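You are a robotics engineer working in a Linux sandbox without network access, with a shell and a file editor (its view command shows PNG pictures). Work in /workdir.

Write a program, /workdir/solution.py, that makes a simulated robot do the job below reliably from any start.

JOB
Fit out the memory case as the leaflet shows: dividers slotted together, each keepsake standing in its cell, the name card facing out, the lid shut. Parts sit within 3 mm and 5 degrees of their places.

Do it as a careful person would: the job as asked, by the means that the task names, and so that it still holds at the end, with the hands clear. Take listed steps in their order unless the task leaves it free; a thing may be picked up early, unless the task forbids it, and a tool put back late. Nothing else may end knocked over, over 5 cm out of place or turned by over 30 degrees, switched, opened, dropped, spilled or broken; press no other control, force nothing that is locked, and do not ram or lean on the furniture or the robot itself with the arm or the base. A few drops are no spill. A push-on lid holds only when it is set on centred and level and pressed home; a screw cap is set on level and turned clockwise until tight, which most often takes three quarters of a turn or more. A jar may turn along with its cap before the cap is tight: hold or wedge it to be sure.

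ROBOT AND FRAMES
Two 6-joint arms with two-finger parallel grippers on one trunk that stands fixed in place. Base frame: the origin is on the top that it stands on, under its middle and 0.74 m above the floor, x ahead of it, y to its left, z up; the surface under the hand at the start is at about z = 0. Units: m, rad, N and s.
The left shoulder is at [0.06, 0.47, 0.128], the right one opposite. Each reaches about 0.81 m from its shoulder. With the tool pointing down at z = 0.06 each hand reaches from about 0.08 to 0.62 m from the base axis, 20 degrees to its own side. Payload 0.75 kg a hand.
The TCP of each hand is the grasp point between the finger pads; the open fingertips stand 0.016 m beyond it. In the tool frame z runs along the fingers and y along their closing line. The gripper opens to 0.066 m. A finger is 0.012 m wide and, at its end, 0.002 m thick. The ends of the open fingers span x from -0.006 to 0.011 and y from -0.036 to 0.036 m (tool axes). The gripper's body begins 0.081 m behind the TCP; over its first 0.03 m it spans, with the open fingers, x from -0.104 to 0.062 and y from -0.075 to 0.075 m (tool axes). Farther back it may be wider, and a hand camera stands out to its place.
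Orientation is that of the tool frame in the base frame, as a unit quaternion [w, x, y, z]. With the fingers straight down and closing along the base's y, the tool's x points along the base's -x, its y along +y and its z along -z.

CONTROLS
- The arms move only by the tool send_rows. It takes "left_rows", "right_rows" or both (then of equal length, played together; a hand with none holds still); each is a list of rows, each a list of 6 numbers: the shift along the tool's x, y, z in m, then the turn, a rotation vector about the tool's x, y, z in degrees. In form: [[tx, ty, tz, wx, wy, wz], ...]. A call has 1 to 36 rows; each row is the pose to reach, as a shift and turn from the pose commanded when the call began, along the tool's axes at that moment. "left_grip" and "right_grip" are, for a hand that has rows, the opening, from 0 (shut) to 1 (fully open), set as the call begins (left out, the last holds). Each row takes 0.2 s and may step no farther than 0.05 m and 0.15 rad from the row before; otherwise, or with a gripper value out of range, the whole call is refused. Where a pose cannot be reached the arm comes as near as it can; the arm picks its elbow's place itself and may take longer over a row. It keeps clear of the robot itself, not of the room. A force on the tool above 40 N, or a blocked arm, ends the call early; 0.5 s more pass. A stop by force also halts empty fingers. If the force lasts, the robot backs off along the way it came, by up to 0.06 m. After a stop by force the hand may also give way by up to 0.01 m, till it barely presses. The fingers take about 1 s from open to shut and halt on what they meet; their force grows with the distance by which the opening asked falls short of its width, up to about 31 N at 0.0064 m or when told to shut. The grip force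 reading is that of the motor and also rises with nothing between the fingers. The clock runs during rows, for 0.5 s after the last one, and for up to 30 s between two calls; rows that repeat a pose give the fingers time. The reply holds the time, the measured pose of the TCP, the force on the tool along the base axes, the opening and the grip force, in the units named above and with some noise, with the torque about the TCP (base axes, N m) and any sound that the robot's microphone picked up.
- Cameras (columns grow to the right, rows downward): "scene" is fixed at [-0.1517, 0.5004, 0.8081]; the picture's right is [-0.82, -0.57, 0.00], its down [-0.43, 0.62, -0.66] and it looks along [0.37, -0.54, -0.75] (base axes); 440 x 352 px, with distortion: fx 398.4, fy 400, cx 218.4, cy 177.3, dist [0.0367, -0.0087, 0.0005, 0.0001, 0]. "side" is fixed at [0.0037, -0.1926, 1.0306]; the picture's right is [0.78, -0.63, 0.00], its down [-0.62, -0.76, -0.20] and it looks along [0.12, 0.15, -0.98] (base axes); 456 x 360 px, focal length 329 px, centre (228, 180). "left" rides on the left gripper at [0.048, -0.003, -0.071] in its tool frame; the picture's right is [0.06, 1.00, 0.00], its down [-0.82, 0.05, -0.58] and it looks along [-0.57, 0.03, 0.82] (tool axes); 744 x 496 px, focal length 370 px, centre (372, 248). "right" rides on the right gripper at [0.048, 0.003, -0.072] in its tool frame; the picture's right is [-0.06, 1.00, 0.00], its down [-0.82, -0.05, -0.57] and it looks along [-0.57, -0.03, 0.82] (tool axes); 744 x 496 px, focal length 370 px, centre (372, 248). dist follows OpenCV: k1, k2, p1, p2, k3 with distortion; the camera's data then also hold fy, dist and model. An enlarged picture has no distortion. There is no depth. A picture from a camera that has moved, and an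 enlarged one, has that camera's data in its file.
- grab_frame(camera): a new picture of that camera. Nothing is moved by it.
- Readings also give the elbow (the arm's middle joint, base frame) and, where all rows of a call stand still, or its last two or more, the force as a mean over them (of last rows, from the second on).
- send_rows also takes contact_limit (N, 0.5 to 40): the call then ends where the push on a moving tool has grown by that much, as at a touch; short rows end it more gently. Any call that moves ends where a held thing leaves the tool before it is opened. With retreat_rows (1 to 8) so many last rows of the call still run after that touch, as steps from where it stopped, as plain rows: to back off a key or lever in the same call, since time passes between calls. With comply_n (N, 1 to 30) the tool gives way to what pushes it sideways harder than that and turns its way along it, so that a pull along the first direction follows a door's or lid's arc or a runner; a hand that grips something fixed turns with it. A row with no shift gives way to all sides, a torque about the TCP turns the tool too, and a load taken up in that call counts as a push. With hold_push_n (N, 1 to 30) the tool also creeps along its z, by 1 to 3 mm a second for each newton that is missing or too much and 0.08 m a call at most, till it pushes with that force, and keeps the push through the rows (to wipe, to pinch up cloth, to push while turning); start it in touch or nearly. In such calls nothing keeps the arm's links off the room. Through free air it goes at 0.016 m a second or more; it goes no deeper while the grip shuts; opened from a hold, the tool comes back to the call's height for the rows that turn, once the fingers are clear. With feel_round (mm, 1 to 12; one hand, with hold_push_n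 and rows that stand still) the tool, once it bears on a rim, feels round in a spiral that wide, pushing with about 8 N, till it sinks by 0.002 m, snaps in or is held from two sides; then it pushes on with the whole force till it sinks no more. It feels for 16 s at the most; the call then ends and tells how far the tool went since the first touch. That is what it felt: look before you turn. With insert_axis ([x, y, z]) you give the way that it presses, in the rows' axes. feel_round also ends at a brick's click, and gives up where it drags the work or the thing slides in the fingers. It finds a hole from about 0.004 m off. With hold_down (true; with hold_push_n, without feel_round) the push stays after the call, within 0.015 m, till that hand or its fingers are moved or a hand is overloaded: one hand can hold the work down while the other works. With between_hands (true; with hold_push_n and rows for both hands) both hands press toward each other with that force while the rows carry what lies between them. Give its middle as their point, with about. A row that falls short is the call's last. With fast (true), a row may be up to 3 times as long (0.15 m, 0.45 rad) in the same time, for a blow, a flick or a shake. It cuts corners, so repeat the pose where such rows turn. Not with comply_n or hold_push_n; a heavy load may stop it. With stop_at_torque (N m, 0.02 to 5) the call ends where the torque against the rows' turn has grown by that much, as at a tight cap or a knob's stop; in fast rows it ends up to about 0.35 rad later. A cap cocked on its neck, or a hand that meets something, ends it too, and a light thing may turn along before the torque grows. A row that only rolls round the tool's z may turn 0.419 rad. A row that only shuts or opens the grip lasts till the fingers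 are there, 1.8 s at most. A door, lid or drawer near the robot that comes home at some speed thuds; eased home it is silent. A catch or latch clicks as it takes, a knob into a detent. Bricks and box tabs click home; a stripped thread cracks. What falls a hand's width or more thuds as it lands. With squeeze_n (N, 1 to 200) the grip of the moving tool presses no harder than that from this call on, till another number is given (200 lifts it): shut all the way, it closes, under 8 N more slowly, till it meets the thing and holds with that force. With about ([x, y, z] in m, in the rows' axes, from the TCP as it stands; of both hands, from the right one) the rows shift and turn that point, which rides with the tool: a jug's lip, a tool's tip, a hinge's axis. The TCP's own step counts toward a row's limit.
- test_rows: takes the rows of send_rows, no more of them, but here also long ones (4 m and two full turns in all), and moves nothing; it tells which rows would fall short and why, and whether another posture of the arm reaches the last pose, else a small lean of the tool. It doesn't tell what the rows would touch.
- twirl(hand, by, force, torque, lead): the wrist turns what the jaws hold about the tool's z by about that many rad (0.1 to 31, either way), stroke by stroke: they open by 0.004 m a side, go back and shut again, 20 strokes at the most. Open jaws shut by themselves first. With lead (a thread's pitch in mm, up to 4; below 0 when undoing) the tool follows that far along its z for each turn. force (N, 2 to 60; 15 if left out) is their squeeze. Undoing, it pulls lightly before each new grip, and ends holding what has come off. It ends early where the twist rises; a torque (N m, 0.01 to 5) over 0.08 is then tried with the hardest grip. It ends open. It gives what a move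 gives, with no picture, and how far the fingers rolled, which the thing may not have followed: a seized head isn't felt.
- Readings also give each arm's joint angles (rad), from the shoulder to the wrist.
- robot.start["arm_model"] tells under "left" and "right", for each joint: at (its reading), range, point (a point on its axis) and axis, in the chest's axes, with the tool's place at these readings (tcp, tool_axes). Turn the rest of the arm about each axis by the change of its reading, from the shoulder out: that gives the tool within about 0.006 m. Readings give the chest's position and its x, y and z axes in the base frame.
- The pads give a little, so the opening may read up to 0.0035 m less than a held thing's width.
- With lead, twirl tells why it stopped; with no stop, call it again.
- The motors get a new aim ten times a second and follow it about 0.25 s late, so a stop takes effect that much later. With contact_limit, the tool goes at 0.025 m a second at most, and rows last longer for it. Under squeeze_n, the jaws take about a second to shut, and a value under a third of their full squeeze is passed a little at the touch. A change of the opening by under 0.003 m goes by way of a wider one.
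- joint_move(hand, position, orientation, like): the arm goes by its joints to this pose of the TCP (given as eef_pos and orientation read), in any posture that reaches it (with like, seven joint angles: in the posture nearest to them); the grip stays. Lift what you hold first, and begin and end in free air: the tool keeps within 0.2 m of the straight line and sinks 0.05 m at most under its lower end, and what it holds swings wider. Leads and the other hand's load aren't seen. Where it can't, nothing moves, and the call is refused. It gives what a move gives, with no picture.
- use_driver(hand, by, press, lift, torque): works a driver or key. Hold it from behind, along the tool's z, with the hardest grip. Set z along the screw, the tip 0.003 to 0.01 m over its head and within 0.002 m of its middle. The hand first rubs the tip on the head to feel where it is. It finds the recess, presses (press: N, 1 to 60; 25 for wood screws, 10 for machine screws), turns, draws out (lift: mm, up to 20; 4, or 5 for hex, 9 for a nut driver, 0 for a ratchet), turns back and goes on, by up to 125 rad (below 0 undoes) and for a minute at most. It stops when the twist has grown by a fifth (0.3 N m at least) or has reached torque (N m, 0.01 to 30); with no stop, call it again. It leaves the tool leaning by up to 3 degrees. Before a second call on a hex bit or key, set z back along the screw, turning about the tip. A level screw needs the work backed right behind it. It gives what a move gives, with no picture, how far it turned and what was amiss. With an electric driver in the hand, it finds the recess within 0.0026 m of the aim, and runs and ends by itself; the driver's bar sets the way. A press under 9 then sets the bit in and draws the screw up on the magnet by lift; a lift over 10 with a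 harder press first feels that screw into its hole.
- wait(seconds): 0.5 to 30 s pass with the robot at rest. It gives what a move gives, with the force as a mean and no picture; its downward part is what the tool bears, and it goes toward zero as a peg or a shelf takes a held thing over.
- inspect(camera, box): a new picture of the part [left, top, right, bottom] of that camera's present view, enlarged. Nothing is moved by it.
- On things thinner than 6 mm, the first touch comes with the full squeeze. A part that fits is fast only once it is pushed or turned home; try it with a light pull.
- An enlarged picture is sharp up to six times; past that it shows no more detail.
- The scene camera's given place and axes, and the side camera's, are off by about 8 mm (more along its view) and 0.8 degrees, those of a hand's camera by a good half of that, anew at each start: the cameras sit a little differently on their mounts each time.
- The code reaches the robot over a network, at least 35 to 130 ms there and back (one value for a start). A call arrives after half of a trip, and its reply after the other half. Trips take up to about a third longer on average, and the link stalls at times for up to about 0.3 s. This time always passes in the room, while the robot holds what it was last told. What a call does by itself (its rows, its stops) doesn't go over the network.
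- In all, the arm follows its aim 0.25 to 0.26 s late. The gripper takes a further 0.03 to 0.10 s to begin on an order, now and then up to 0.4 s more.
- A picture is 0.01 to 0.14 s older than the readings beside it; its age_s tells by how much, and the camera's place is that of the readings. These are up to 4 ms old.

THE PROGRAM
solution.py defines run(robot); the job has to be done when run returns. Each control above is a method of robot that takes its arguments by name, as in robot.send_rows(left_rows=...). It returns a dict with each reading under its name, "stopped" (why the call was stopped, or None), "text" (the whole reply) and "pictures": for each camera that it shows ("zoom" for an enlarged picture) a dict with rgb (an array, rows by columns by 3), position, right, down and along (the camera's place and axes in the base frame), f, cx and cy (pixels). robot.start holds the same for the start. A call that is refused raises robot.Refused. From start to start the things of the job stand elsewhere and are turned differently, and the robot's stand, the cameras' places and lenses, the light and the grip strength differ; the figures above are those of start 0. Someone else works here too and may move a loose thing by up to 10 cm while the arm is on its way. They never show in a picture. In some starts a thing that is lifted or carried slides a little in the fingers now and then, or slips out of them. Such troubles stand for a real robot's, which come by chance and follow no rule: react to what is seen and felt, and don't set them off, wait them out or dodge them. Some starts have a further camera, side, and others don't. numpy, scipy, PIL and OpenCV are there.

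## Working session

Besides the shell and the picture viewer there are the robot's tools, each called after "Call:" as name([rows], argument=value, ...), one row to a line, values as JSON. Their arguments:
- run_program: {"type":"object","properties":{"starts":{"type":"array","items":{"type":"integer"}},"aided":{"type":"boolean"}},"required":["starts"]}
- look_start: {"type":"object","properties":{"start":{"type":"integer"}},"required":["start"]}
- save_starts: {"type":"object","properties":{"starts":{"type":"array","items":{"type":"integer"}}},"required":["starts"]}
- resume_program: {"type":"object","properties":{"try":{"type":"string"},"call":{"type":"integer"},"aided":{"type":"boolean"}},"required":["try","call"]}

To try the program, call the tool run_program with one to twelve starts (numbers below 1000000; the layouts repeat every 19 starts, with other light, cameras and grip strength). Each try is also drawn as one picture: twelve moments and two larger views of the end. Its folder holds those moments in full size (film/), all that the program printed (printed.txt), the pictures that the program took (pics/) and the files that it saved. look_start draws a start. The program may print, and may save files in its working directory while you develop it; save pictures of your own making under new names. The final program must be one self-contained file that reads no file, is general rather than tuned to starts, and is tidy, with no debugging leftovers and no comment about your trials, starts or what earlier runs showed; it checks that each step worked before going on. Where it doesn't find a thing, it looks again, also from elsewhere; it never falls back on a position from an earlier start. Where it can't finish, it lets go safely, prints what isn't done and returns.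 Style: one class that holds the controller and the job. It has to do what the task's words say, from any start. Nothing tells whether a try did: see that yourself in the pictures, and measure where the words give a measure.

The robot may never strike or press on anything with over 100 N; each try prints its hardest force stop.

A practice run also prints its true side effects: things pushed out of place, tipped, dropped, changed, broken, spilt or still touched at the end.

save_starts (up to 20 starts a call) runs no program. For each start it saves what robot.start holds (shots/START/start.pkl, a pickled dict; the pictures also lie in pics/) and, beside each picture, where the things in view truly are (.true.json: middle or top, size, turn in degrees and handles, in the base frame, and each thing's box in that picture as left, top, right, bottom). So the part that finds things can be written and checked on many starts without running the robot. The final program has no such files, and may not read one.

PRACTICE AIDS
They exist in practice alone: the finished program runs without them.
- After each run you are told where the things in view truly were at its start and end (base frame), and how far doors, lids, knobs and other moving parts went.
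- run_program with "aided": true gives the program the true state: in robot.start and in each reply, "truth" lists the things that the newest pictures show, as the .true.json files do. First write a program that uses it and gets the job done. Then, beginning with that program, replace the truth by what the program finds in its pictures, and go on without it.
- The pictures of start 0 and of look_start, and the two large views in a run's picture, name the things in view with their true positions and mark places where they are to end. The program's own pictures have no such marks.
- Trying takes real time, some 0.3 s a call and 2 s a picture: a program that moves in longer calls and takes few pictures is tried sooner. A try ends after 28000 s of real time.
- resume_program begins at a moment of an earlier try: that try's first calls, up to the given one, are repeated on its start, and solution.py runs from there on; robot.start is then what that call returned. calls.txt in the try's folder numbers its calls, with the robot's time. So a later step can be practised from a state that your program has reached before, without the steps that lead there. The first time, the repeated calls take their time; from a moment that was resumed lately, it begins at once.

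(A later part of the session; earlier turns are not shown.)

```bash
cd /workdir && cat src/40_vision.py
```

```text
    # ------------------------------------------------------------ pictures

    @staticmethod
    def make_view(camera, picture):
        rgb, f, cx, cy = picture["rgb"], picture["f"], picture["cx"], picture["cy"]
        if "dist" in picture:
            given = np.array([[f, 0, cx - 0.5], [0, picture["fy"], cy - 0.5], [0, 0, 1]])
            plain = np.array([[f, 0, cx - 0.5], [0, f, cy - 0.5], [0, 0, 1]])
            rgb = cv2.undistort(rgb, given, np.array(picture["dist"]), None, plain)
        axes = Rotation.from_matrix(np.transpose([picture["right"], picture["down"], picture["along"]]))
        T = pose(picture["position"], axes.as_matrix())
        return NS(camera=camera, rgb=rgb.astype(np.float32), f=f, centre=np.array([cx - 0.5, cy - 0.5]),
                  size=np.array(rgb.shape[1::-1]), given=T, T=T, hidden=np.zeros(rgb.shape[:2], np.uint8))

    @staticmethod
    def project(view, P, T=None):
        """Pixels and depths of points."""
        C = apply(inv(view.T if T is None else T), P)
        return view.centre + view.f * C[..., :2] / np.maximum(C[..., 2:], 1e-3), C[..., 2]

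    @staticmethod
    def rays(view, uv):
        return np.concatenate([(uv - view.centre) / view.f, np.ones(uv.shape[:-1] + (1,))], -1) @ view.T[:3, :3].T

    @staticmethod
    def read_at(image, uv, outside=0):
        """The picture's values at pixels uv, whose shape is (n, m, 2)."""
        return cv2.remap(image, uv.astype(np.float32), None, cv2.INTER_LINEAR, borderValue=(outside,) * 3)

    def calibrate(self, hand, view):
        """Finds how the camera sits on the hand, from the edges of the open fingers."""
        P, along, side = [], [], []
        for s in SIGNS:
            corner = (FINGER + [0, FULL_OPEN / 2, 0]) * [1, s, 1]
            for a, b, count in ((0, 1, 30), (1, 2, 8), (3, 4, 25)):
                P.append(corner[a] + np.linspace(0.12, 0.88, count)[:, None] * (corner[b] - corner[a]))
                along += [corner[b] - corner[a]] * count
                side += [s] * count
        P, along, side = np.vstack(P), np.array(along), np.array(side)
        grey, d, prior = cv2.GaussianBlur(view.rgb.mean(2), (0, 0), 0.7), np.zeros(6), np.linalg.inv(spread(3.5, 0.4))
        for reach in (45, 35, 25, 10, 4, 3):
            uv = self.project(view, P, nudge(MOUNT[hand], d))[0]
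            tangent = self.project(view, P + along * MM, nudge(MOUNT[hand], d))[0] - uv
            normal = tangent[:, ::-1] * [1, -1] * (side / np.linalg.norm(tangent, axis=1))[:, None]
            offsets = np.arange(-reach - 4, reach + 5.0)
            line = self.read_at(grey, uv[:, None] + offsets[:, None] * normal[:, None])
            slope = gaussian_filter1d(line, 1, order=1)
            step = (slope / (gaussian_filter1d(line, 1.5) + 8) * (np.roll(line, 4, 1) < 80))[:, 4:-4]
            best, row = step.argmax(1), np.arange(len(P))
            edge = uv + (offsets + self.peak_shift(slope))[row, best + 4][:, None] * normal
            seen = (step[row, best] > 0.1) & (uv > 5).all(1) & (uv < view.size - 5).all(1)

            def misfit(change):
                return ((self.project(view, P, nudge(MOUNT[hand], change))[0] - edge) * normal).sum(1)[seen]
            for _ in range(6):
                r = misfit(d)
                J = np.stack([(misfit(d + e * 1e-5) - r) / 1e-5 for e in np.eye(6)], 1)
                scale = max(2 * np.median(np.abs(r)), 0.5)
                weighted = J.T * 0.3 / (scale ** 2 + r ** 2)
                d = d - np.linalg.solve(weighted @ J + prior, weighted @ r + prior @ d)
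        self.arms[hand].mount = nudge(MOUNT[hand], d)
        return (np.abs(misfit(d)) < 0.6).sum() > 0.75 * len(P)

    @staticmethod
    def peak_shift(curve):
        """For each sample of each row, how far off the top of the parabola through its neighbours is."""
        before, after = np.roll(curve, 1, 1), np.roll(curve, -1, 1)
        return np.clip(0.5 * (before - after) / np.minimum(before - 2 * curve + after, -1e-6), -0.5, 0.5)

    def snap(self, camera, points=None):
        """A picture with its expected pose; enlarged round the given points, if any."""
        arm = self.arms[camera]
        if points is None:
            picture = self.robot.grab_frame(camera=camera)["pictures"][camera]
        else:
            whole = self.make_view(camera, self.robot.start["pictures"][camera])
            uv = self.project(whole, points, self.where(camera) @ arm.mount)[0]
            half = whole.size / 2 * np.clip(((np.ptp(uv, axis=0) + 30) / whole.size).max(), 0.2, 0.95)
            middle = np.clip((uv.min(0) + uv.max(0)) / 2, half, whole.size - half)
            box = np.r_[middle - half, middle + half].round().astype(int).tolist()
            picture = self.robot.inspect(camera=camera, box=box)["pictures"]["zoom"]
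        return self.hand_view(camera, picture)

    def hand_view(self, hand, picture):
        arm, view = self.arms[hand], self.make_view(hand, picture)
        view.read = view.given @ inv(arm.given_mount)
        view.q = self.inverse(hand, view.read, self.reading(hand)[1])
        error, view.doubt = self.misreading(hand, view.q, doubt=True)
        view.pivot = nudge(view.read, error)[:3, 3]
        view.T = nudge(view.read, error) @ arm.mount
        view.fingers = self.finger_pixels(view, self.now[hand + "_opening"])
        view.hidden = cv2.dilate(view.fingers | self.robot_pixels(view), np.ones((9, 9), np.uint8))
        return view

    def finger_pixels(self, view, width):
        outline = np.vstack([FINGER[0] + 0.5 * (FINGER[0] - FINGER[1]), FINGER,
                             [[0.0172, 0.02, -0.026], [0.018, 0.07, -0.03], [-0.01, 0.07, -0.05]]])
        mask = np.zeros_like(view.hidden)
        for s in SIGNS:
            uv = self.project(view, (outline + [0, width / 2, 0]) * [1, s, 1], self.arms[view.camera].mount)[0]
            cv2.fillPoly(mask, [uv.round().astype(np.int32)], 1)
        return mask

    @staticmethod
    def robot_pixels(view):
        """Large dark grey patches: the arms."""
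        smooth = cv2.GaussianBlur(view.rgb, (0, 0), 1.2)
        top = smooth.max(2)
        dark = ((top < 75) & (top - smooth.min(2) < 7 + 0.12 * top)).astype(np.uint8)
        _, label, stats, _ = cv2.connectedComponentsWithStats(cv2.morphologyEx(dark, cv2.MORPH_OPEN, np.ones((7, 7))))
        return ((stats[:, 4] > 8000)[label] & (label > 0)).astype(np.uint8)

    # ------------------------------------------------------------ matching the model's edges

    def cast(self, origin, rays, ignore=()):
        """For each ray: the distance to the first body, that body's number, and its colour there."""
        depth, owner, colour = np.full(len(rays), np.inf), np.full(len(rays), -1), np.zeros((len(rays), 3))
        for number, (name, body) in enumerate(self.bodies.items()):
            if name in ignore:
                continue
            o, D, s = apply(inv(body.T), origin), rays @ body.T[:3, :3], body.shape
            slowness = 1 / np.where(np.abs(D) < 1e-9, 1e-9, D)
            a, b = (s.lo.min(0) - o) * slowness, (s.hi.max(0) - o) * slowness
            near = np.flatnonzero(np.minimum(a, b).max(1) < np.maximum(a, b).min(1))
            a, b = (slowness[near].T[:, :, None] * (side - o).T[:, None, :] for side in (s.lo, s.hi))
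            enter = np.minimum(a, b)
            first = enter.max(0)
            first[(first > np.maximum(a, b).min(0)) | (first < 0)] = np.inf
            box, row = first.argmin(1), np.arange(len(near))
            won = first[row, box] < depth[near]
            upward = np.abs(body.T[2, :3])[enter[:, row, box].argmax(0)] * (not s.printed)
            depth[near[won]], owner[near[won]] = first[row, box][won], number
            colour[near[won]] = (s.colour[box] * (0.5 + 0.5 * upward)[:, None])[won]
        return depth, owner, colour

    def edge_samples(self, view, names, spacing, ruled=True):
        """Points on the bodies' edges that the view should show clearly, with the colours on both sides."""
        parts = []
        for number, (name, body) in enumerate(self.bodies.items()):
            if name not in names:
                continue
            s, P = body.shape, apply(body.T, body.shape.points)
            uv, depth = self.project(view, P)
            facing = np.einsum("nij,nj->ni", s.faces, apply(inv(body.T), view.T[:3, 3]) - s.points).max(1) >= 0
            k = np.flatnonzero(facing & (depth > 0.02) & (uv > 4).all(1) & (uv < view.size - 5).all(1) & (ruled | ~s.ruled))
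            tangent = self.project(view, P[k] + s.step[k] @ body.T[:3, :3].T)[0] - uv[k]
            length = np.linalg.norm(tangent, axis=1) + 1e-9
            pick = np.diff(np.floor(np.cumsum(length / spacing / (1 + s.ruled[k]))), prepend=0) > 0
            k = k[pick]
            parts.append(dict(P=P[k], uv=uv[k], depth=depth[k], tangent=(tangent / length[:, None])[pick], ruled=s.ruled[k],
                              edge=s.edge[k] + 10000 * number, body=np.full(len(k), name, object),
                              printed=np.full(len(k), s.printed)))
        S = {key: np.concatenate([part[key] for part in parts]) for key in parts[0]}
        S["normal"] = S["tangent"][:, ::-1] * [-1, 1]

        def beside(offset):
            return self.cast(view.T[:3, 3], self.rays(view, S["uv"] + offset * S["normal"]))

        def keep(mask):
            S.update({key: value[mask] for key, value in S.items()})
        keep(view.hidden[tuple(S["uv"].round().astype(int).T[::-1])] == 0)
        (near_a, _, S["a"]), (near_b, _, S["b"]) = beside(-0.05), beside(0.05)
        ahead = np.minimum(near_a, near_b) - S["depth"]
        keep((ahead > -0.4 * MM) & (ahead < 2 * MM) & ((np.abs(S["a"] - S["b"]).max(1) < 12) == S["ruled"]))
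        keep(np.all([np.abs(beside(offset)[2] - S[side]).max(1) < 12
                     for side, offset in (("a", -1.3), ("a", -2.8), ("b", 1.3), ("b", 2.8))], 0) | S["printed"])
        return NS(**S)

    def edge_evidence(self, view, S, reach):
        """Across each sample: how well each pixel looks like the expected edge, and its exact offset."""
        offsets = np.arange(-reach - 4, reach + 5.0)
        uv = S.uv[:, None] + offsets[:, None] * S.normal[:, None]
        line = sum(self.read_at(view.rgb, uv + t * S.tangent[:, None]) for t in (-2, 0, 2)) / 3
        level = gaussian_filter1d(line.mean(2), 1.5) + 8
        mix = np.array([[1 / 6, 1 / 6, 1 / 6], [1.2, -1.2, 0], [0.5, 0.5, -1]])
        contrast = np.log((S.b + 8) / (S.a + 8)) @ mix.T
        size, mean = np.linalg.norm(contrast, axis=1)[:, None] + 1e-9, (S.a + S.b) / 2 + 8
        signal = np.einsum("nsc,nc->ns", line, contrast / size @ mix / mean * mean.mean(1)[:, None])
        ruled = S.ruled[:, None]
        curve = np.where(ruled, -gaussian_filter1d(line.mean(2), 1.2, order=2), gaussian_filter1d(signal, 1, order=1))
        curve[S.printed] = np.linalg.norm(gaussian_filter1d(line[S.printed], 1, axis=1, order=1), axis=2) / 1.7
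        size[S.printed] = 0.4
        strength = curve / level * np.where(ruled, 45, 3.2 / size)
        peak = (curve > np.roll(curve, 1, 1)) & (curve >= np.roll(curve, -1, 1)) & ~(ruled & (strength > 4))
        score = np.clip((strength - 0.12) / 0.4, 0, 1) * peak * (self.read_at(view.hidden, uv, 1) == 0)
        return score[:, 4:-4], (offsets + self.peak_shift(curve))[:, 4:-4]

    def edge_jacobian(self, view, S, names):
        """Pixels across each edge for each change of the camera ("camera") and of the named bodies."""
        slant = -((S.uv - view.centre) * S.normal).sum(1) / view.f
        pull = np.c_[S.normal, slant] * (view.f / S.depth)[:, None] @ view.T[:3, :3].T
        blocks = []
        for name in names:
            if name == "camera":
                pivot, moves = view.pivot, -np.ones(len(pull))
            else:
                pivot, moves = self.bodies[name].T[:3, 3], np.isin(S.body, [name] + self.seated() * (name == "case"))
            blocks.append(np.c_[pull, np.cross(S.P - pivot, pull)] * moves[:, None])
        return np.hstack(blocks)

    def shift(self, view, name, d):
        if name == "camera":
            view.T, view.pivot = nudge(view.T, d, view.pivot), view.pivot + d[:3]
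        else:
            self.bodies[name].T = nudge(self.bodies[name].T, d)
            for rider in self.seated():
                self.bodies[rider].T = self.bodies["case"].T @ self.bodies[rider].seat

    def seated(self):
        return [name for name, body in self.bodies.items() if body.seat is not None]

    def search(self, view, name, names, doubt):
        """Moves the camera or one body, within its doubt, to where most edges of the named bodies match."""
        total = np.zeros(6)
        for _ in range(3):
            S = self.edge_samples(view, names, 12, ruled=False)
            if len(S.P) < 8:
                break
            J = self.edge_jacobian(view, S, [name])
            reach = int(min(3 * np.sqrt(np.percentile(((J @ doubt) * J).sum(1), 80)), 80))
            if reach < 4:
                break
            score, offsets = self.edge_evidence(view, S, reach + 2)[0], np.arange(-reach - 2, reach + 3)
            mean, root, precision = np.zeros(6), np.linalg.cholesky(doubt), np.linalg.inv(doubt)
            for width in np.geomspace(max(reach / 6, 2), max(reach / 25, 1.2), 7):
                field = np.stack([(score * np.exp(-0.5 * ((offsets - o) / width) ** 2)).max(1) for o in offsets], 1)
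                field[:, [0, -1]] = 0
                X = mean + self.random.standard_normal((1500, 6)) @ root.T
                index = np.clip((X @ J.T).round().astype(int) + reach + 2, 0, len(offsets) - 1)
                value = field[np.arange(len(J)), index].sum(1) - 0.5 * ((X @ precision) * X).sum(1)
                elite = X[np.argsort(-value)[:60]]
                mean, root = elite.mean(0), np.linalg.cholesky(1.5 * np.cov(elite.T) + 1e-5 * doubt)
            self.shift(view, name, mean)
            total, doubt = total + mean, doubt * 0.06
        return total

    def match(self, view, doubts, names):
        """Fits the poses named in doubts to the edges of the named bodies.

        Returns for each fitted pose its change and covariance, and for each body how many edge
        samples were found and how many were looked for. A ruled line counts for a quarter.
        """
        steady = [name for name in names if name not in doubts or name == "case"]
        total = np.concatenate([self.search(view, name, steady if name == "camera" else [name], doubt)
                                for name, doubt in doubts.items()])
        prior = np.linalg.inv(block_diag(*doubts.values()))
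        posterior, support = np.linalg.inv(prior), {name: np.zeros(2) for name in names}
        for width in (2.5, 1.5, 1.0):
            S = self.edge_samples(view, names, 6)
            if len(S.P) < 8:
                break
            J, d, row = self.edge_jacobian(view, S, doubts), np.zeros(len(total)), np.arange(len(S.P))
            score, offset = self.edge_evidence(view, S, 7)
            _, group, count = np.unique(S.edge, return_inverse=True, return_counts=True)
            variance = 0.3 ** 2 + count[group] * (0.22 ** 2 + (0.1 * MM * view.f / S.depth) ** 2)
            for _ in range(6):
                fits = score / (1 + ((offset - (J @ d)[:, None]) / width) ** 2) ** 2
                best = fits.argmax(1)
                weighted = J.T * fits[row, best] / variance
                posterior = np.linalg.inv(weighted @ J + prior)
                d = posterior @ (weighted @ offset[row, best] - prior @ total)
            for i, name in enumerate(doubts):
                self.shift(view, name, d[6 * i:6 * i + 6])
            total += d
            S.found = (score[row, best] > 0.15) & (np.abs(offset[row, best] - J @ d) < 1.3)
            for name in names:
                own = (S.body == name) * np.where(S.ruled, 0.25, 1)
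                support[name] = np.array([own @ S.found, own.sum()])
            view.samples = S
        return {name: (total[6 * i:6 * i + 6], posterior[6 * i:6 * i + 6, 6 * i:6 * i + 6])
                for i, name in enumerate(doubts)}, support

    @staticmethod
    def shows(support, share, count=6):
        return support[0] > max(share * support[1], count)

    def locate(self, view, loose=None, least=0.55):
        """Finds the true pose of a view and, with it, of the case and the loose bodies {name: doubt}.

        What it shows about the arm is learnt. If too little of the board shows, the view keeps the
        pose that the arm gave it, and the result is False.
        """
        case, loose = self.bodies["case"], loose or {}
        names = [name for name, body in self.bodies.items() if body.sure or name in loose]
        before = {name: body.T for name, body in self.bodies.items()}, view.T, view.pivot
        for slack in (1, 4, 16):
            doubt = view.doubt * 2 * slack + spread(0.4, 0.1) * slack ** 2
            doubts = {"camera": doubt, "case": case.doubt + (slack - 1) / 3 * self.case_play(), **loose}
            fitted, view.support = self.match(view, doubts, names)
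            if self.shows(sum(view.support[name] for name in names if name not in loose), least, 30):
                break
            view.T, view.pivot = before[1:]
            for name, T in before[0].items():
                self.bodies[name].T = T
        else:
            view.support = self.match(view, loose, list(loose))[1] if loose else {}
            return False
        case.doubt = fitted["case"][1] + self.case_play() * 0.01
        change, posterior = fitted["camera"]
        covariance = np.linalg.inv(np.linalg.inv(posterior) - 0.98 * np.linalg.inv(doubt))
        error = delta(view.T @ inv(self.arms[view.camera].mount), view.read)
        self.learn(view.camera, view.q, error + covariance @ np.linalg.solve(doubt, 0.98 * change), covariance)
        return True

    @staticmethod
    def case_play():
        """The case lies flat, with a little play between its stops."""
        return np.diag([0.8 * MM, 0.8 * MM, 0.02 * MM, 1e-4, 1e-4, 0.4 * DEG]) ** 2

    def look(self, hand, loose=None, points=None):
        view = self.snap(hand, points)
        view.located = self.locate(view, loose)
        return view

    def add_body(self, name, form, T, sure=False, doubt=None):
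        """sure bodies serve to locate the cameras. grasp is a body's pose in the hand, seat that in the case."""
        self.bodies[name] = NS(shape=form, T=T, sure=sure, doubt=doubt, grasp=None, width=0, seat=None)

    # ------------------------------------------------------------ finding the board and the lid

    def top_down(self, view, z):
        """The view laid onto the level plane at z: the plane's points, their tones, and which of them show."""
        P = np.dstack([GROUND, np.full(GROUND.shape[:2], z)])
        uv, depth = self.project(view, P)
        return P, self.tones(self.read_at(view.rgb, uv)), (self.read_at(view.hidden, uv, 1) == 0) & (depth > 0.02)

    @staticmethod
    def place_pattern(layers, pattern, size, yaws):
        """The level pose at which a pattern, one map of weights for each top-down layer, scores best, and that score."""
        u, v = np.meshgrid(*[np.arange(-size, size + 1, CELL)] * 2, indexing="ij")
        best = None
        for yaw in yaws:
            weights = pattern(u * np.cos(yaw * DEG) + v * np.sin(yaw * DEG), v * np.cos(yaw * DEG) - u * np.sin(yaw * DEG))
            score = sum(cv2.filter2D(layer.astype(np.float32), -1, weight.astype(np.float32), borderType=cv2.BORDER_CONSTANT)
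                        for layer, weight in zip(layers, weights))
            spot = np.unravel_index(score.argmax(), score.shape)
            if best is None or score[spot] > best[1]:
                best = at(*GROUND[spot] / MM, 0, yaw), score[spot]
        return best

    def find_board(self, views):
        """The rough pose of the board: where its outline best covers the green in the views."""
        def pattern(x, y):
            out = np.max([MAT_X[0] - x, x - MAT_X[1], MAT_Y[0] - y, y - MAT_Y[1]], 0)
            return [np.where((out > 0) | ((np.abs(x) < 90) & (np.abs(y) < 120)), -1.0 * (out < 40), 1)]
        votes = 0
        for view in views:
            _, tones, shows = self.top_down(view, MAT_Z * MM)
            votes += shows * np.where((tones[..., 1] < -0.14) & (tones[..., 2] < -0.11), 1, -0.6 * (tones[..., 0] > -0.6))
        return self.place_pattern([votes], pattern, 450, range(-180, 180, 2))[0]

    def spot_lid(self, view):
        """Looks for the lid's wooden frame anywhere in a view; if it is there, the lid becomes a body."""
        def pattern(x, y):
            out = np.maximum(np.abs(x) - 84, np.abs(y) - 114)
            frame = np.abs(out + 8) < 7.5
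            return (frame - 0.6 * (np.abs(np.abs(out + 8) - 22) < 7)) / frame.sum(), -1.0 * frame / frame.sum()
        P, tones, shows = self.top_down(view, 17 * MM)
        eye, off = view.T[:3, 3], tones - self.arms[view.camera].tint - self.tones(np.array(WALNUT))
        shows[shows] = self.cast(eye, P[shows] - eye, ["lid"])[0] > 1
        wood = (off[..., 0] < 0.6) & (np.abs(off[..., 1]) < 0.17) & (np.abs(off[..., 2]) < 0.17)
        T, score = self.place_pattern([shows & wood, shows & ~wood], pattern, 170, range(-90, 90, 3))
        if score < 0.42:
            return False
        self.add_body("lid", LID, raised(T, 5 * MM), doubt=spread([2, 2, 0.7], [0.5, 0.5, 1], T))
        seen = self.shows(self.match(view, {"lid": spread([4, 4, 1], [1, 1, 2])}, ["lid"])[1]["lid"], 0.75, 30)
        for name in ["lid"] if not seen else [n for n in KEEPSAKES if n in self.bodies and self.on_lid(self.bodies[n].T)]:
            del self.bodies[name]
        return "lid" in self.bodies

    def on_lid(self, T):
        return "lid" in self.bodies and (np.abs((inv(self.bodies["lid"].T) @ T)[:2, 3]) < LID.hi.max(0)[:2]).all()
```

```bash
cd /workdir && cat src/45_things.py src/47_take.py
```

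```text
    # ------------------------------------------------------------ finding loose things

    @staticmethod
    def tones(rgb):
        """Log brightness, log red to green and log blue to green."""
        r, g, b = np.moveaxis(np.log(rgb + 8), -1, 0)
        return np.stack([np.log((rgb.mean(-1) + 8) / 200), r - g, b - g], -1).astype(np.float32)

    def patch(self, view, ignore, around=None):
        """The view, or its part round a point, at about a pixel and a half to the millimetre, with what the model expects there."""
        corner, size, scale = np.zeros(2), view.size, 0.7
        if around is not None:
            uv, depth = self.project(view, around)
            scale, size = min(1.6 / MM * depth / view.f, 1), np.full(2, 0.1 * view.f / max(depth, 0.05))
            corner = uv - size / 2
        uv = corner + np.stack(np.meshgrid(*[np.arange(int(n * scale)) / scale for n in size]), -1)
        part = NS(T=view.T, f=view.f * scale, centre=(view.centre - corner) * scale)
        tones = self.tones(self.read_at(cv2.GaussianBlur(view.rgb, (0, 0), 0.45 / scale), uv)) - self.arms[view.camera].tint
        detail = np.abs(tones[..., 0] - cv2.GaussianBlur(tones[..., 0], (0, 0), 1.6))
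        part.tones = np.dstack([tones, np.log(cv2.medianBlur(cv2.medianBlur(detail, 5), 5) + 0.01)])
        rays = self.rays(view, uv[::2, ::2] + 0.5 / scale)
        depth, _, colour = self.cast(view.T[:3, 3], rays.reshape(-1, 3), ignore)
        model = np.c_[self.tones(colour), np.minimum(depth, 9)].astype(np.float32).reshape(*rays.shape[:2], 4)
        model = model.repeat(2, 0).repeat(2, 1)[:len(uv), :uv.shape[1]]
        part.expected, part.depth = model[..., :3], model[..., 3] * (self.read_at(view.fingers, uv, 1) == 0)
        part.odds = self.paint_odds(part)
        return part

    def white_balance(self, view):
        """Learns a camera's colour cast and brightness from the mat."""
        part = self.patch(view, [])
        mat = (np.abs(part.expected - self.tones(np.array(MAT))).max(2) < 0.01) & (part.depth > 0)
        self.arms[view.camera].tint += np.median((part.tones[..., :3] - part.expected)[mat], axis=0)

    @staticmethod
    def paint_odds(part):
        """For each paint, the log odds that a pixel shows it and not what the model expects."""
        def density(off, width):
            return 0.025 / np.prod(width, -1) * (1 + ((off / width) ** 2).sum(-1) / 6) ** -5
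        plain = 0
        for move in ((0, 0), (2, 0), (-2, 0), (0, 2), (0, -2)):
            off = part.tones - np.dstack([np.roll(part.expected, move, (0, 1)) - [0.1, 0, 0], np.full(part.depth.shape, -3.6)])
            hue = 0.04 + 0.025 * np.maximum(-part.tones[..., 0], 0)
            plain = np.maximum(plain, density(off, np.dstack([np.where(off[..., 0] < 0, 0.6, 0.35), hue, hue, 0.8 + 0 * hue])))
        return [np.clip(np.log((density(part.tones - mean, np.array(width)) + 0.08) / (plain + 0.08)), -3, 3).astype(np.float32)
                for mean, width in PAINTS.values()]

    def likeness(self, part, form, poses, fine=True):
        """For each pose of a thing: its paints' odds summed over the area that shows, that area, and the area with nothing in the way."""
        surface, R, p = form.fine if fine else form.rough, poses[:, :3, :3], poses[:, None, :3, 3]
        sight = (part.T[:3, 3] - p) @ R - surface.points
        sight /= np.linalg.norm(sight, axis=2, keepdims=True)
        area = np.maximum(np.einsum("nmk,mk->nm", sight, surface.normals), 0) / MM ** 2
        if fine and form.radius:
            Q = surface.points + sight.mean(0) * np.array([1, 2, 4, 6, 9, 13])[:, None, None] * MM
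            area *= (np.linalg.norm(Q[..., :2], axis=2) > np.interp(Q[..., 2], *form.outline.T[::-1], 0, 0) - 0.2 * MM).all(0)
        uv, depth = self.project(part, surface.points @ R.transpose(0, 2, 1) + p)
        shown = area * (cv2.remap(part.depth, uv.astype(np.float32), None, cv2.INTER_NEAREST) > depth - 3 * MM)
        total = sum((self.read_at(part.odds[k], uv[:, surface.paint == k]) * shown[:, surface.paint == k]).sum(1)
                    for k in set(surface.paint))
        return total, shown.sum(1), area.sum(1)

    def standing(self, form, X):
        """Poses of a keepsake that stands at x, y on the board. Right at the mat's edge it leans if the third number is positive."""
        x, y = X[:, :2].T / MM
        out = np.array([MAT_X[0] - x, x - MAT_X[1], MAT_Y[0] - y, y - MAT_Y[1]])
        off_mat = out.max(0) > np.where(X[:, 2] > 0, -5, 3)
        z, tilt = (np.interp(out.max(0) * MM, form.leaning[:, 0], form.leaning[:, k]) for k in (1, 2))
        axis = np.array([[0, -1, 0], [0, 1, 0], [1, 0, 0], [-1, 0, 0]])[out.argmax(0)]
        poses = np.tile(np.eye(4), (len(X), 1, 1))
        poses[:, :3, :3] = Rotation.from_rotvec(axis * (tilt * off_mat)[:, None]).as_matrix()
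        poses[:, :3, 3] = np.c_[X[:, :2], np.where(off_mat, z, np.where((abs(x) < 80) & (abs(y) < 110), FLOOR_Z, MAT_Z) * MM)]
        return self.bodies["board"].T @ poses

    def best_numbers(self, score, mean, width):
        """Searches round mean for the numbers that score best, roughly at first."""
        for step in range(8):
            X = mean + self.random.standard_normal((300 if step < 2 else 50, len(mean))) * width
            elite = X[np.argsort(-score(X, step >= 2))[:8]]
            mean, width = elite.mean(0), 1.1 * elite.std(0) + 0.3 * np.array(width)
        middle, best = score(np.array([mean, elite[0]]), True)
        return mean if middle > 0.99 * best else elite[0]

    def evidence(self, part, name, T, least):
        """How well a picture bears out a thing at T, for each square millimetre of it; 0 if it is not there."""
        form, nearby = FORMS[name], T[None].repeat(150, 0)
        total, shown, whole = (value[0] for value in self.likeness(part, form, T[None]))
        nearby[:, :2, 3] += self.random.normal(0, 3 * MM, (150, 2))
        rivals = [self.likeness(part, other, nearby, False)[0].max() for other, _ in KEEPSAKES.values() if other is not form]
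        return total / shown if total > max(least * max(shown, 240), 1.03 * max(rivals)) and shown > 0.4 * whole else 0

    def fit_standing(self, part, name, near):
        """The standing pose near a point that fits the picture best."""
        form, start = FORMS[name], np.r_[apply(inv(self.bodies["board"].T), near)[:2], 0]
        best = self.best_numbers(lambda X, fine: self.likeness(part, form, self.standing(form, X), fine)[0], start, [3.5 * MM, 3.5 * MM, 1])
        return self.standing(form, best[None])[0]

    def relief(self, name, near):
        """A map, by the millimetre, of how high everything but the named thing stands round a point."""
        size = int(2 * np.linalg.norm(FORMS[name].half) / MM) + 40
        corner = near[:2] - size * MM
        rays = np.c_[corner + np.mgrid[:2 * size, :2 * size][::-1].reshape(2, -1).T * MM, np.full(4 * size ** 2, -100)]
        depth = [self.cast(np.array([0, 0, 100]), some, [name, *KEEPSAKES])[0] for some in np.array_split(rays, size // 10)]
        top = (100 - 100 * np.concatenate(depth)).reshape(2 * size, -1).astype(np.float32)
        for body in (body for other, body in self.bodies.items() if other != name and other in KEEPSAKES):
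            P = apply(body.T, body.shape.fine.points)
            for step in np.ndindex(2, 2):
                np.maximum.at(top, tuple(np.clip((P[:, :2] - corner) // MM + step, 0, 2 * size - 1).astype(int).T[::-1]), P[:, 2])
        return NS(top=cv2.erode(top, np.ones((3, 3))), corner=corner)

    @staticmethod
    def dropped(form, relief, places, R):
        """The poses of a thing that is turned by R and let down onto a relief, its middle over the given places."""
        P = (form.rough.points - form.middle) @ R.transpose(0, 2, 1)
        cells = ((P[..., :2] + places[:, None] - relief.corner) / MM).astype(np.float32)
        poses = np.tile(np.eye(4), (len(R), 1, 1))
        poses[:, :3, :3] = R
        poses[:, :3, 3] = np.c_[places, (cv2.remap(relief.top, cells, None, cv2.INTER_NEAREST) - P[..., 2]).max(1)] - R @ form.middle
        return poses

    @staticmethod
    def swing(form, poses, T):
        """The angles by which poses are turned from T; a round thing's turn about its own axis does not count."""
        cosine = poses[..., :3, 2] @ T[:3, 2] if form.radius else ((poses[..., :3, :3] * T[:3, :3]).sum((-1, -2)) - 1) / 2
        return np.arccos(np.clip(cosine, -1, 1))

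    def merit(self, part, form, poses, near, before, fine=True):
        """How well poses near a point fit the picture. Low poses and those like the one before are likelier."""
        middle, eye = poses[:, :3] @ [*form.middle, 1], part.T[:3, 3]
        doubt = 3 * middle[:, 2] + 0.02 * self.swing(form, poses, before)
        return self.likeness(part, form, poses, fine)[0] * np.exp(-doubt) * ((near - eye) ** 2).sum() / ((middle - eye) ** 2).sum(1)

    def fit_fallen(self, part, name, near, before):
        """The pose, any way up, of a thing that rests near a point."""
        form, relief, eye, count = FORMS[name], self.relief(name, near), part.T[:3, 3], 3000

        def score(poses, fine):
            return self.merit(part, form, poses, near, before, fine)

        def refined(T):
            def poses_of(X):
                return self.dropped(form, relief, X[:, :2], T[:3, :3] @ Rotation.from_rotvec(X[:, 2:]).as_matrix())
            turns = 5 * MM / np.sqrt(form.half @ form.half - form.half ** 2) * [1, 1, not form.radius]
            best = self.best_numbers(lambda X, fine: score(poses_of(X), fine), np.r_[apply(T, form.middle)[:2], 0, 0, 0],
                                     np.r_[4 * MM, 4 * MM, turns])
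            return poses_of(best[None])[0]

        def best_of(poses):
            return max(poses, key=lambda T: score(T[None], True)[0])
        angles = self.random.normal(0, [99, 0.12 * (not form.radius), 0.1], (count, 3))
        angles[:, 2] += self.random.integers(8, size=count) * np.pi / 4 * (form is not LID)
        R = Rotation.from_euler("ZXY", angles).as_matrix()
        on_ray = near + np.outer(self.random.uniform(-0.03, 0.03, count), near - eye) / np.linalg.norm(near - eye)
        inside = (self.random.choice(form.rough.points, count) - form.middle) * (0.6 if form.radius else 1)
        poses = self.dropped(form, relief, (on_ray - np.einsum("nij,nj->ni", R, inside))[:, :2], R)
        scores, seeds = np.concatenate([score(some, False) for some in np.split(poses, 10)]), []
        if scores.max() < 200:
            return poses[scores.argmax()]
        for _ in range(6):
            seeds.append(poses[scores.argmax()])
            scores[self.swing(form, poses, seeds[-1]) < 30 * DEG] = -np.inf
        T = best_of(map(refined, seeds))
        flips = np.pi * np.eye(4, 3)[[1, 3] if form.radius else [3] if form is LID else [0, 1, 2, 3]]
        return best_of(refined(T @ pose(form.middle) @ turn(flip) @ pose(-form.middle)) for flip in flips)

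    def fit_keepsake(self, part, name, near, before=np.eye(4)):
        """The pose of a keepsake near a point: standing, unless quite another one fits the picture better."""
        form, T = FORMS[name], self.fit_standing(part, name, near)
        total, shown, _ = self.likeness(part, form, T[None])
        if name in self.fallen or total < 1.8 * shown:
            other = self.fit_fallen(part, name, near, before)
            stands, lies = self.merit(part, form, np.array([T, other]), near, before)
            unlike = self.swing(form, other, T) > 20 * DEG or other[2, 3] > T[2, 3] + 8 * MM
            if unlike and lies > max(stands, 0) * (1.03 if name in self.fallen else 1.2):
                return other
        return T

    def spot(self, view, names):
        """Looks for the named things anywhere in a view; those that it shows become bodies."""
        if "lid" in names and "lid" not in self.fallen:
            self.spot_lid(view)
        part = self.patch(view, names)
        for name in (name for name in names if name in KEEPSAKES or name in self.fallen):
            hint = cv2.GaussianBlur(np.max([part.odds[k] for k in set(FORMS[name].fine.paint)], 0) * (part.depth > 0), (0, 0), 4)
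            for near in (self.fallen_places if name in self.fallen else self.standing_places)(view, part, name, hint):
                close = self.patch(view, [name], near) if name in KEEPSAKES else part
                if name in self.fallen:
                    T = (self.fit_keepsake if name in KEEPSAKES else self.fit_fallen)(close, name, near, self.fallen[name])
                else:
                    T = self.fit_standing(close, name, near)
                if self.evidence(close, name, T, 0.85) and self.confirm(view, name, T):
                    break

    def standing_places(self, view, part, name, hint):
        """The places in a view that look most like a standing keepsake."""
        form = FORMS[name]
        X = np.array(np.meshgrid(np.arange(-330, 400, 5), np.arange(-550, 550, 5), 1)).reshape(3, -1).T * MM
        X = X[self.in_sight(view, apply(self.bodies["board"].T, X * [1, 1, 20]))]
        if not len(X):
            return
        poses = np.unique(self.standing(form, np.vstack([X, X * [1, 1, -1]])), axis=0)
        uv = self.project(part, poses[:, :3, 3] + form.middle)[0]
        poses = poses[np.argsort(-self.read_at(hint, uv[None], -3)[0])[:1500]]
        total = self.likeness(part, form, poses, fine=False)[0]
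        for _ in range(4):
            if total.max() > 250:
                near = poses[total.argmax(), :3, 3]
                total[np.linalg.norm(poses[:, :3, 3] - near, axis=1) < 0.025] = 0
                yield near + form.middle

    def fallen_places(self, view, part, name, hint):
        """The places in a view that have the most of a fallen thing's paints, the nearer to where it fell the better."""
        rays = self.rays(part, np.dstack(np.meshgrid(*map(np.arange, hint.shape[::-1]))))
        P = view.T[:3, 3] + rays * (part.depth - 0.015)[..., None]
        hint = hint * np.exp(-np.linalg.norm((P - self.fallen[name][:3, 3])[..., :2], axis=2) / 0.3) * (P[..., 2] < 0.07) * (part.depth < 0.45)
        for _ in range(5):
            if hint.max() > 0.4:
                near = P[np.unravel_index(hint.argmax(), hint.shape)]
                hint[np.linalg.norm(np.cross(P - view.T[:3, 3], near - view.T[:3, 3]), axis=2) < 0.025 * part.depth] = 0
                yield near

    @staticmethod
    def loose_doubt(form, T):
        return spread(1.5, np.minimum(2 * MM / DEG / np.sqrt(form.half @ form.half - form.half ** 2), 4), T)

    def confirm(self, view, name, T):
        """Makes a thing a body at T, unless it would be inside another or behind the robot, or its edges do not show."""
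        form, middle = FORMS[name], apply(T, FORMS[name].middle)
        if self.room(np.c_[np.linspace(middle, view.T[:3, 3], 40), np.zeros(40)], self.bodies) < 0:
            return False
        self.add_body(name, form, T, doubt=self.loose_doubt(form, T))
        if form.radius:
            good = name in self.fallen or not self.on_lid(T) and self.room(np.array([[*middle, form.radius - 7 * MM]]), [name, "board"]) > 0
        else:
            good = self.shows(self.match(view, {name: self.bodies[name].doubt}, [name])[1][name], 0.55)
        if not good:
            del self.bodies[name]
        elif name in self.fallen and name in KEEPSAKES:  # it may have pushed those next to it
            for other in (self.bodies[n] for n in self.seated() if n in KEEPSAKES):
                other.seat = other.seat if np.linalg.norm(other.T[:2, 3] - middle[:2]) > 0.045 else None
        return good

    def lose(self, name):
        """Forgets where a thing is, and which way up."""
        self.fallen[name] = self.bodies.pop(name).T

    def sight(self, hand, name):
        """Measures a loose thing from close by. Returns how far it is from where it was thought to be."""
        body, form, before = self.bodies[name], FORMS[name], self.bodies[name].T
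        middle = apply(before, form.middle)
        if name in KEEPSAKES:
            view = self.look(hand)
            part = self.patch(view, [name], middle)
            T = self.fit_keepsake(part, name, middle, before)
            body.T = swung(before, T[:3, 3], T[:3, 2])
            seen = self.evidence(part, name, T, 0.2)
        else:
            view = self.look(hand, {name: body.doubt})
            seen = self.shows(view.support[name], *((0.75, 30) if name == "lid" else (0.5,)))
        if seen:
            return np.linalg.norm(apply(body.T, form.middle) - middle) + 0.015 * self.swing(form, body.T, before)
        del self.bodies[name]
        self.spot(view, [name])
        self.find(name, before)
        return np.inf

    def in_sight(self, view, P, T=None):
        """Which points lie near enough in the open part of a view."""
        uv, depth = self.project(view, P, T)
        clear = cv2.dilate(view.fingers, np.ones((25, 25), np.uint8), borderValue=1)
        near = np.linalg.norm(P - (view.T if T is None else T)[:3, 3], axis=1) < 0.42
        return (self.read_at(clear, uv[None], 1)[0] == 0) & (depth > 0.02) & near

    def find(self, name, before=None):
        """Looks for a thing, first round where it was before: standing as it should, and then any way up."""
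        if name not in self.fallen and self.explore([name], 0 if name in PARTS else 8, before):
            self.fallen[name] = self.bodies["board"].T if before is None else before
        if self.explore([name], 24, self.fallen.get(name) if before is None else before):
            raise Trouble(f"the {name} is nowhere to be seen")

    def explore(self, names, looks, near=None):
        """Looks over the table, each time where least has been seen, until the named things are found. Returns the rest."""
        def missing():
            return [name for name in names if name not in self.bodies]
        if not missing():
            return []
        ground = np.array(np.meshgrid(np.arange(-280, 301, 20), np.arange(-440, 421, 20), 20)).reshape(3, -1).T * MM
        ground = apply(self.bodies["board"].T, ground)
        unseen = np.array([self.room(np.array([[*p, 0]]), ["case", "lid", *KEEPSAKES]) > 0 for p in ground], float)
        if near is not None:
            unseen *= np.exp(-np.linalg.norm((ground - near[:3, 3])[:, :2], axis=1) / 0.06)
        places, covers = [], []
        for hand, arm in self.arms.items():
            view, side = self.hand_view(hand, self.robot.start["pictures"][hand]), -np.sign(arm.point[0, 1])
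            view.fingers = self.finger_pixels(view, FULL_OPEN)
            for bearing, radius, yaw, pitch in itertools.product(range(0, 101, 20), (0.28, 0.38, 0.48), (-40, 0, 40), (-25, -8)):
                p = np.r_[arm.point[0, :2], 0.21] + rot([0, 0, side * bearing * DEG]) @ [radius, 0, 0]
                places.append((hand, tool(p, side * bearing + yaw, pitch)))
                covers.append(self.in_sight(view, ground, places[-1][1] @ arm.mount))
        covers = np.array(covers, float)
        while missing() and looks and covers.any():
            parked = np.array([self.is_parked(hand) for hand, _ in places])
            best = (covers @ unseen * np.where(parked, 0.5, 1)).argmax()
            hand, T = places[best]
            cover, covers[best] = covers[best].copy(), 0
            q = self.posture(hand, T)
            if q is None or self.room(self.hull(hand, T, q, FULL_OPEN)) < 0.02:
                continue
            try:
                self.park(OTHER[hand])
                self.travel(hand, T)
            except Trouble:
                continue
            view, looks = self.look(hand), looks - 1
            self.spot(view, missing())
            eye = view.T[:3, 3]
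            unseen *= 1 - 0.4 * cover
            unseen[self.in_sight(view, ground) & (self.cast(eye, ground - eye)[0] > 0.96)] *= 0.1
        return missing()


    # ------------------------------------------------------------ taking things

    def come_over(self, name, planner):
        """Brings a hand over a loose thing, anew if the thing turns out to be elsewhere. Returns the plan for it."""
        for slack in (1, 1, 1.3, 1.6, 2, 2.5):
            self.find(name)
            plan = planner(name)
            self.park(OTHER[plan.hand])
            self.travel(plan.hand, self.bodies[name].T @ plan.take @ at(0, 0, -HOVER), CARRY_HEIGHT)
            if self.sight(plan.hand, name) < 6 * MM * slack:
                self.move(plan.hand, self.bodies[name].T @ plan.take @ at(0, 0, -30))
                self.settle(plan.hand, self.bodies[name].T @ plan.take @ at(0, 0, -30), 2 * MM)
                if self.sight(plan.hand, name) < 3 * MM * slack:
                    return plan
        raise Trouble(f"the {name} is never where it was seen")

    def opening_for(self, name, T, width):
        """How wide the fingers may open round a thing of that width, with the tool at T."""
        widths = np.minimum(width + np.array([13, 10, 8, 6, 4.5]) * MM, FULL_OPEN)
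        rooms = np.array([self.room(self.gripper_hull(T, w), [name]) for w in widths])
        return widths[rooms > min(1.5 * MM, rooms[-1] - 0.3 * MM)][0]

    def take(self, hand, name, hold, width, press=0):
        """Takes a thing that is that wide and lifts it off. The fingertips first press so many mm on what it lies on."""
        T = self.bodies[name].T @ hold
        self.set_grip(hand, self.opening_for(name, T, width))
        self.move(hand, T, speed=0.01)
        self.settle(hand, T, tries=3, free=not press)
        if press:
            self.move(hand, T @ at(0, 0, press), speed=0.003, free=False)
        self.take_hold(hand, name, hold, width)
        self.move(hand, raised(self.where(hand), 0.02 if name in PARTS else 0.012), speed=0.007, free=False)

    def off_seat(self, name):
        """How far a thing is from its place in the case."""
        return np.linalg.norm((inv(self.bodies["case"].T @ SEATS[name]) @ self.bodies[name].T)[:3, 3])
```

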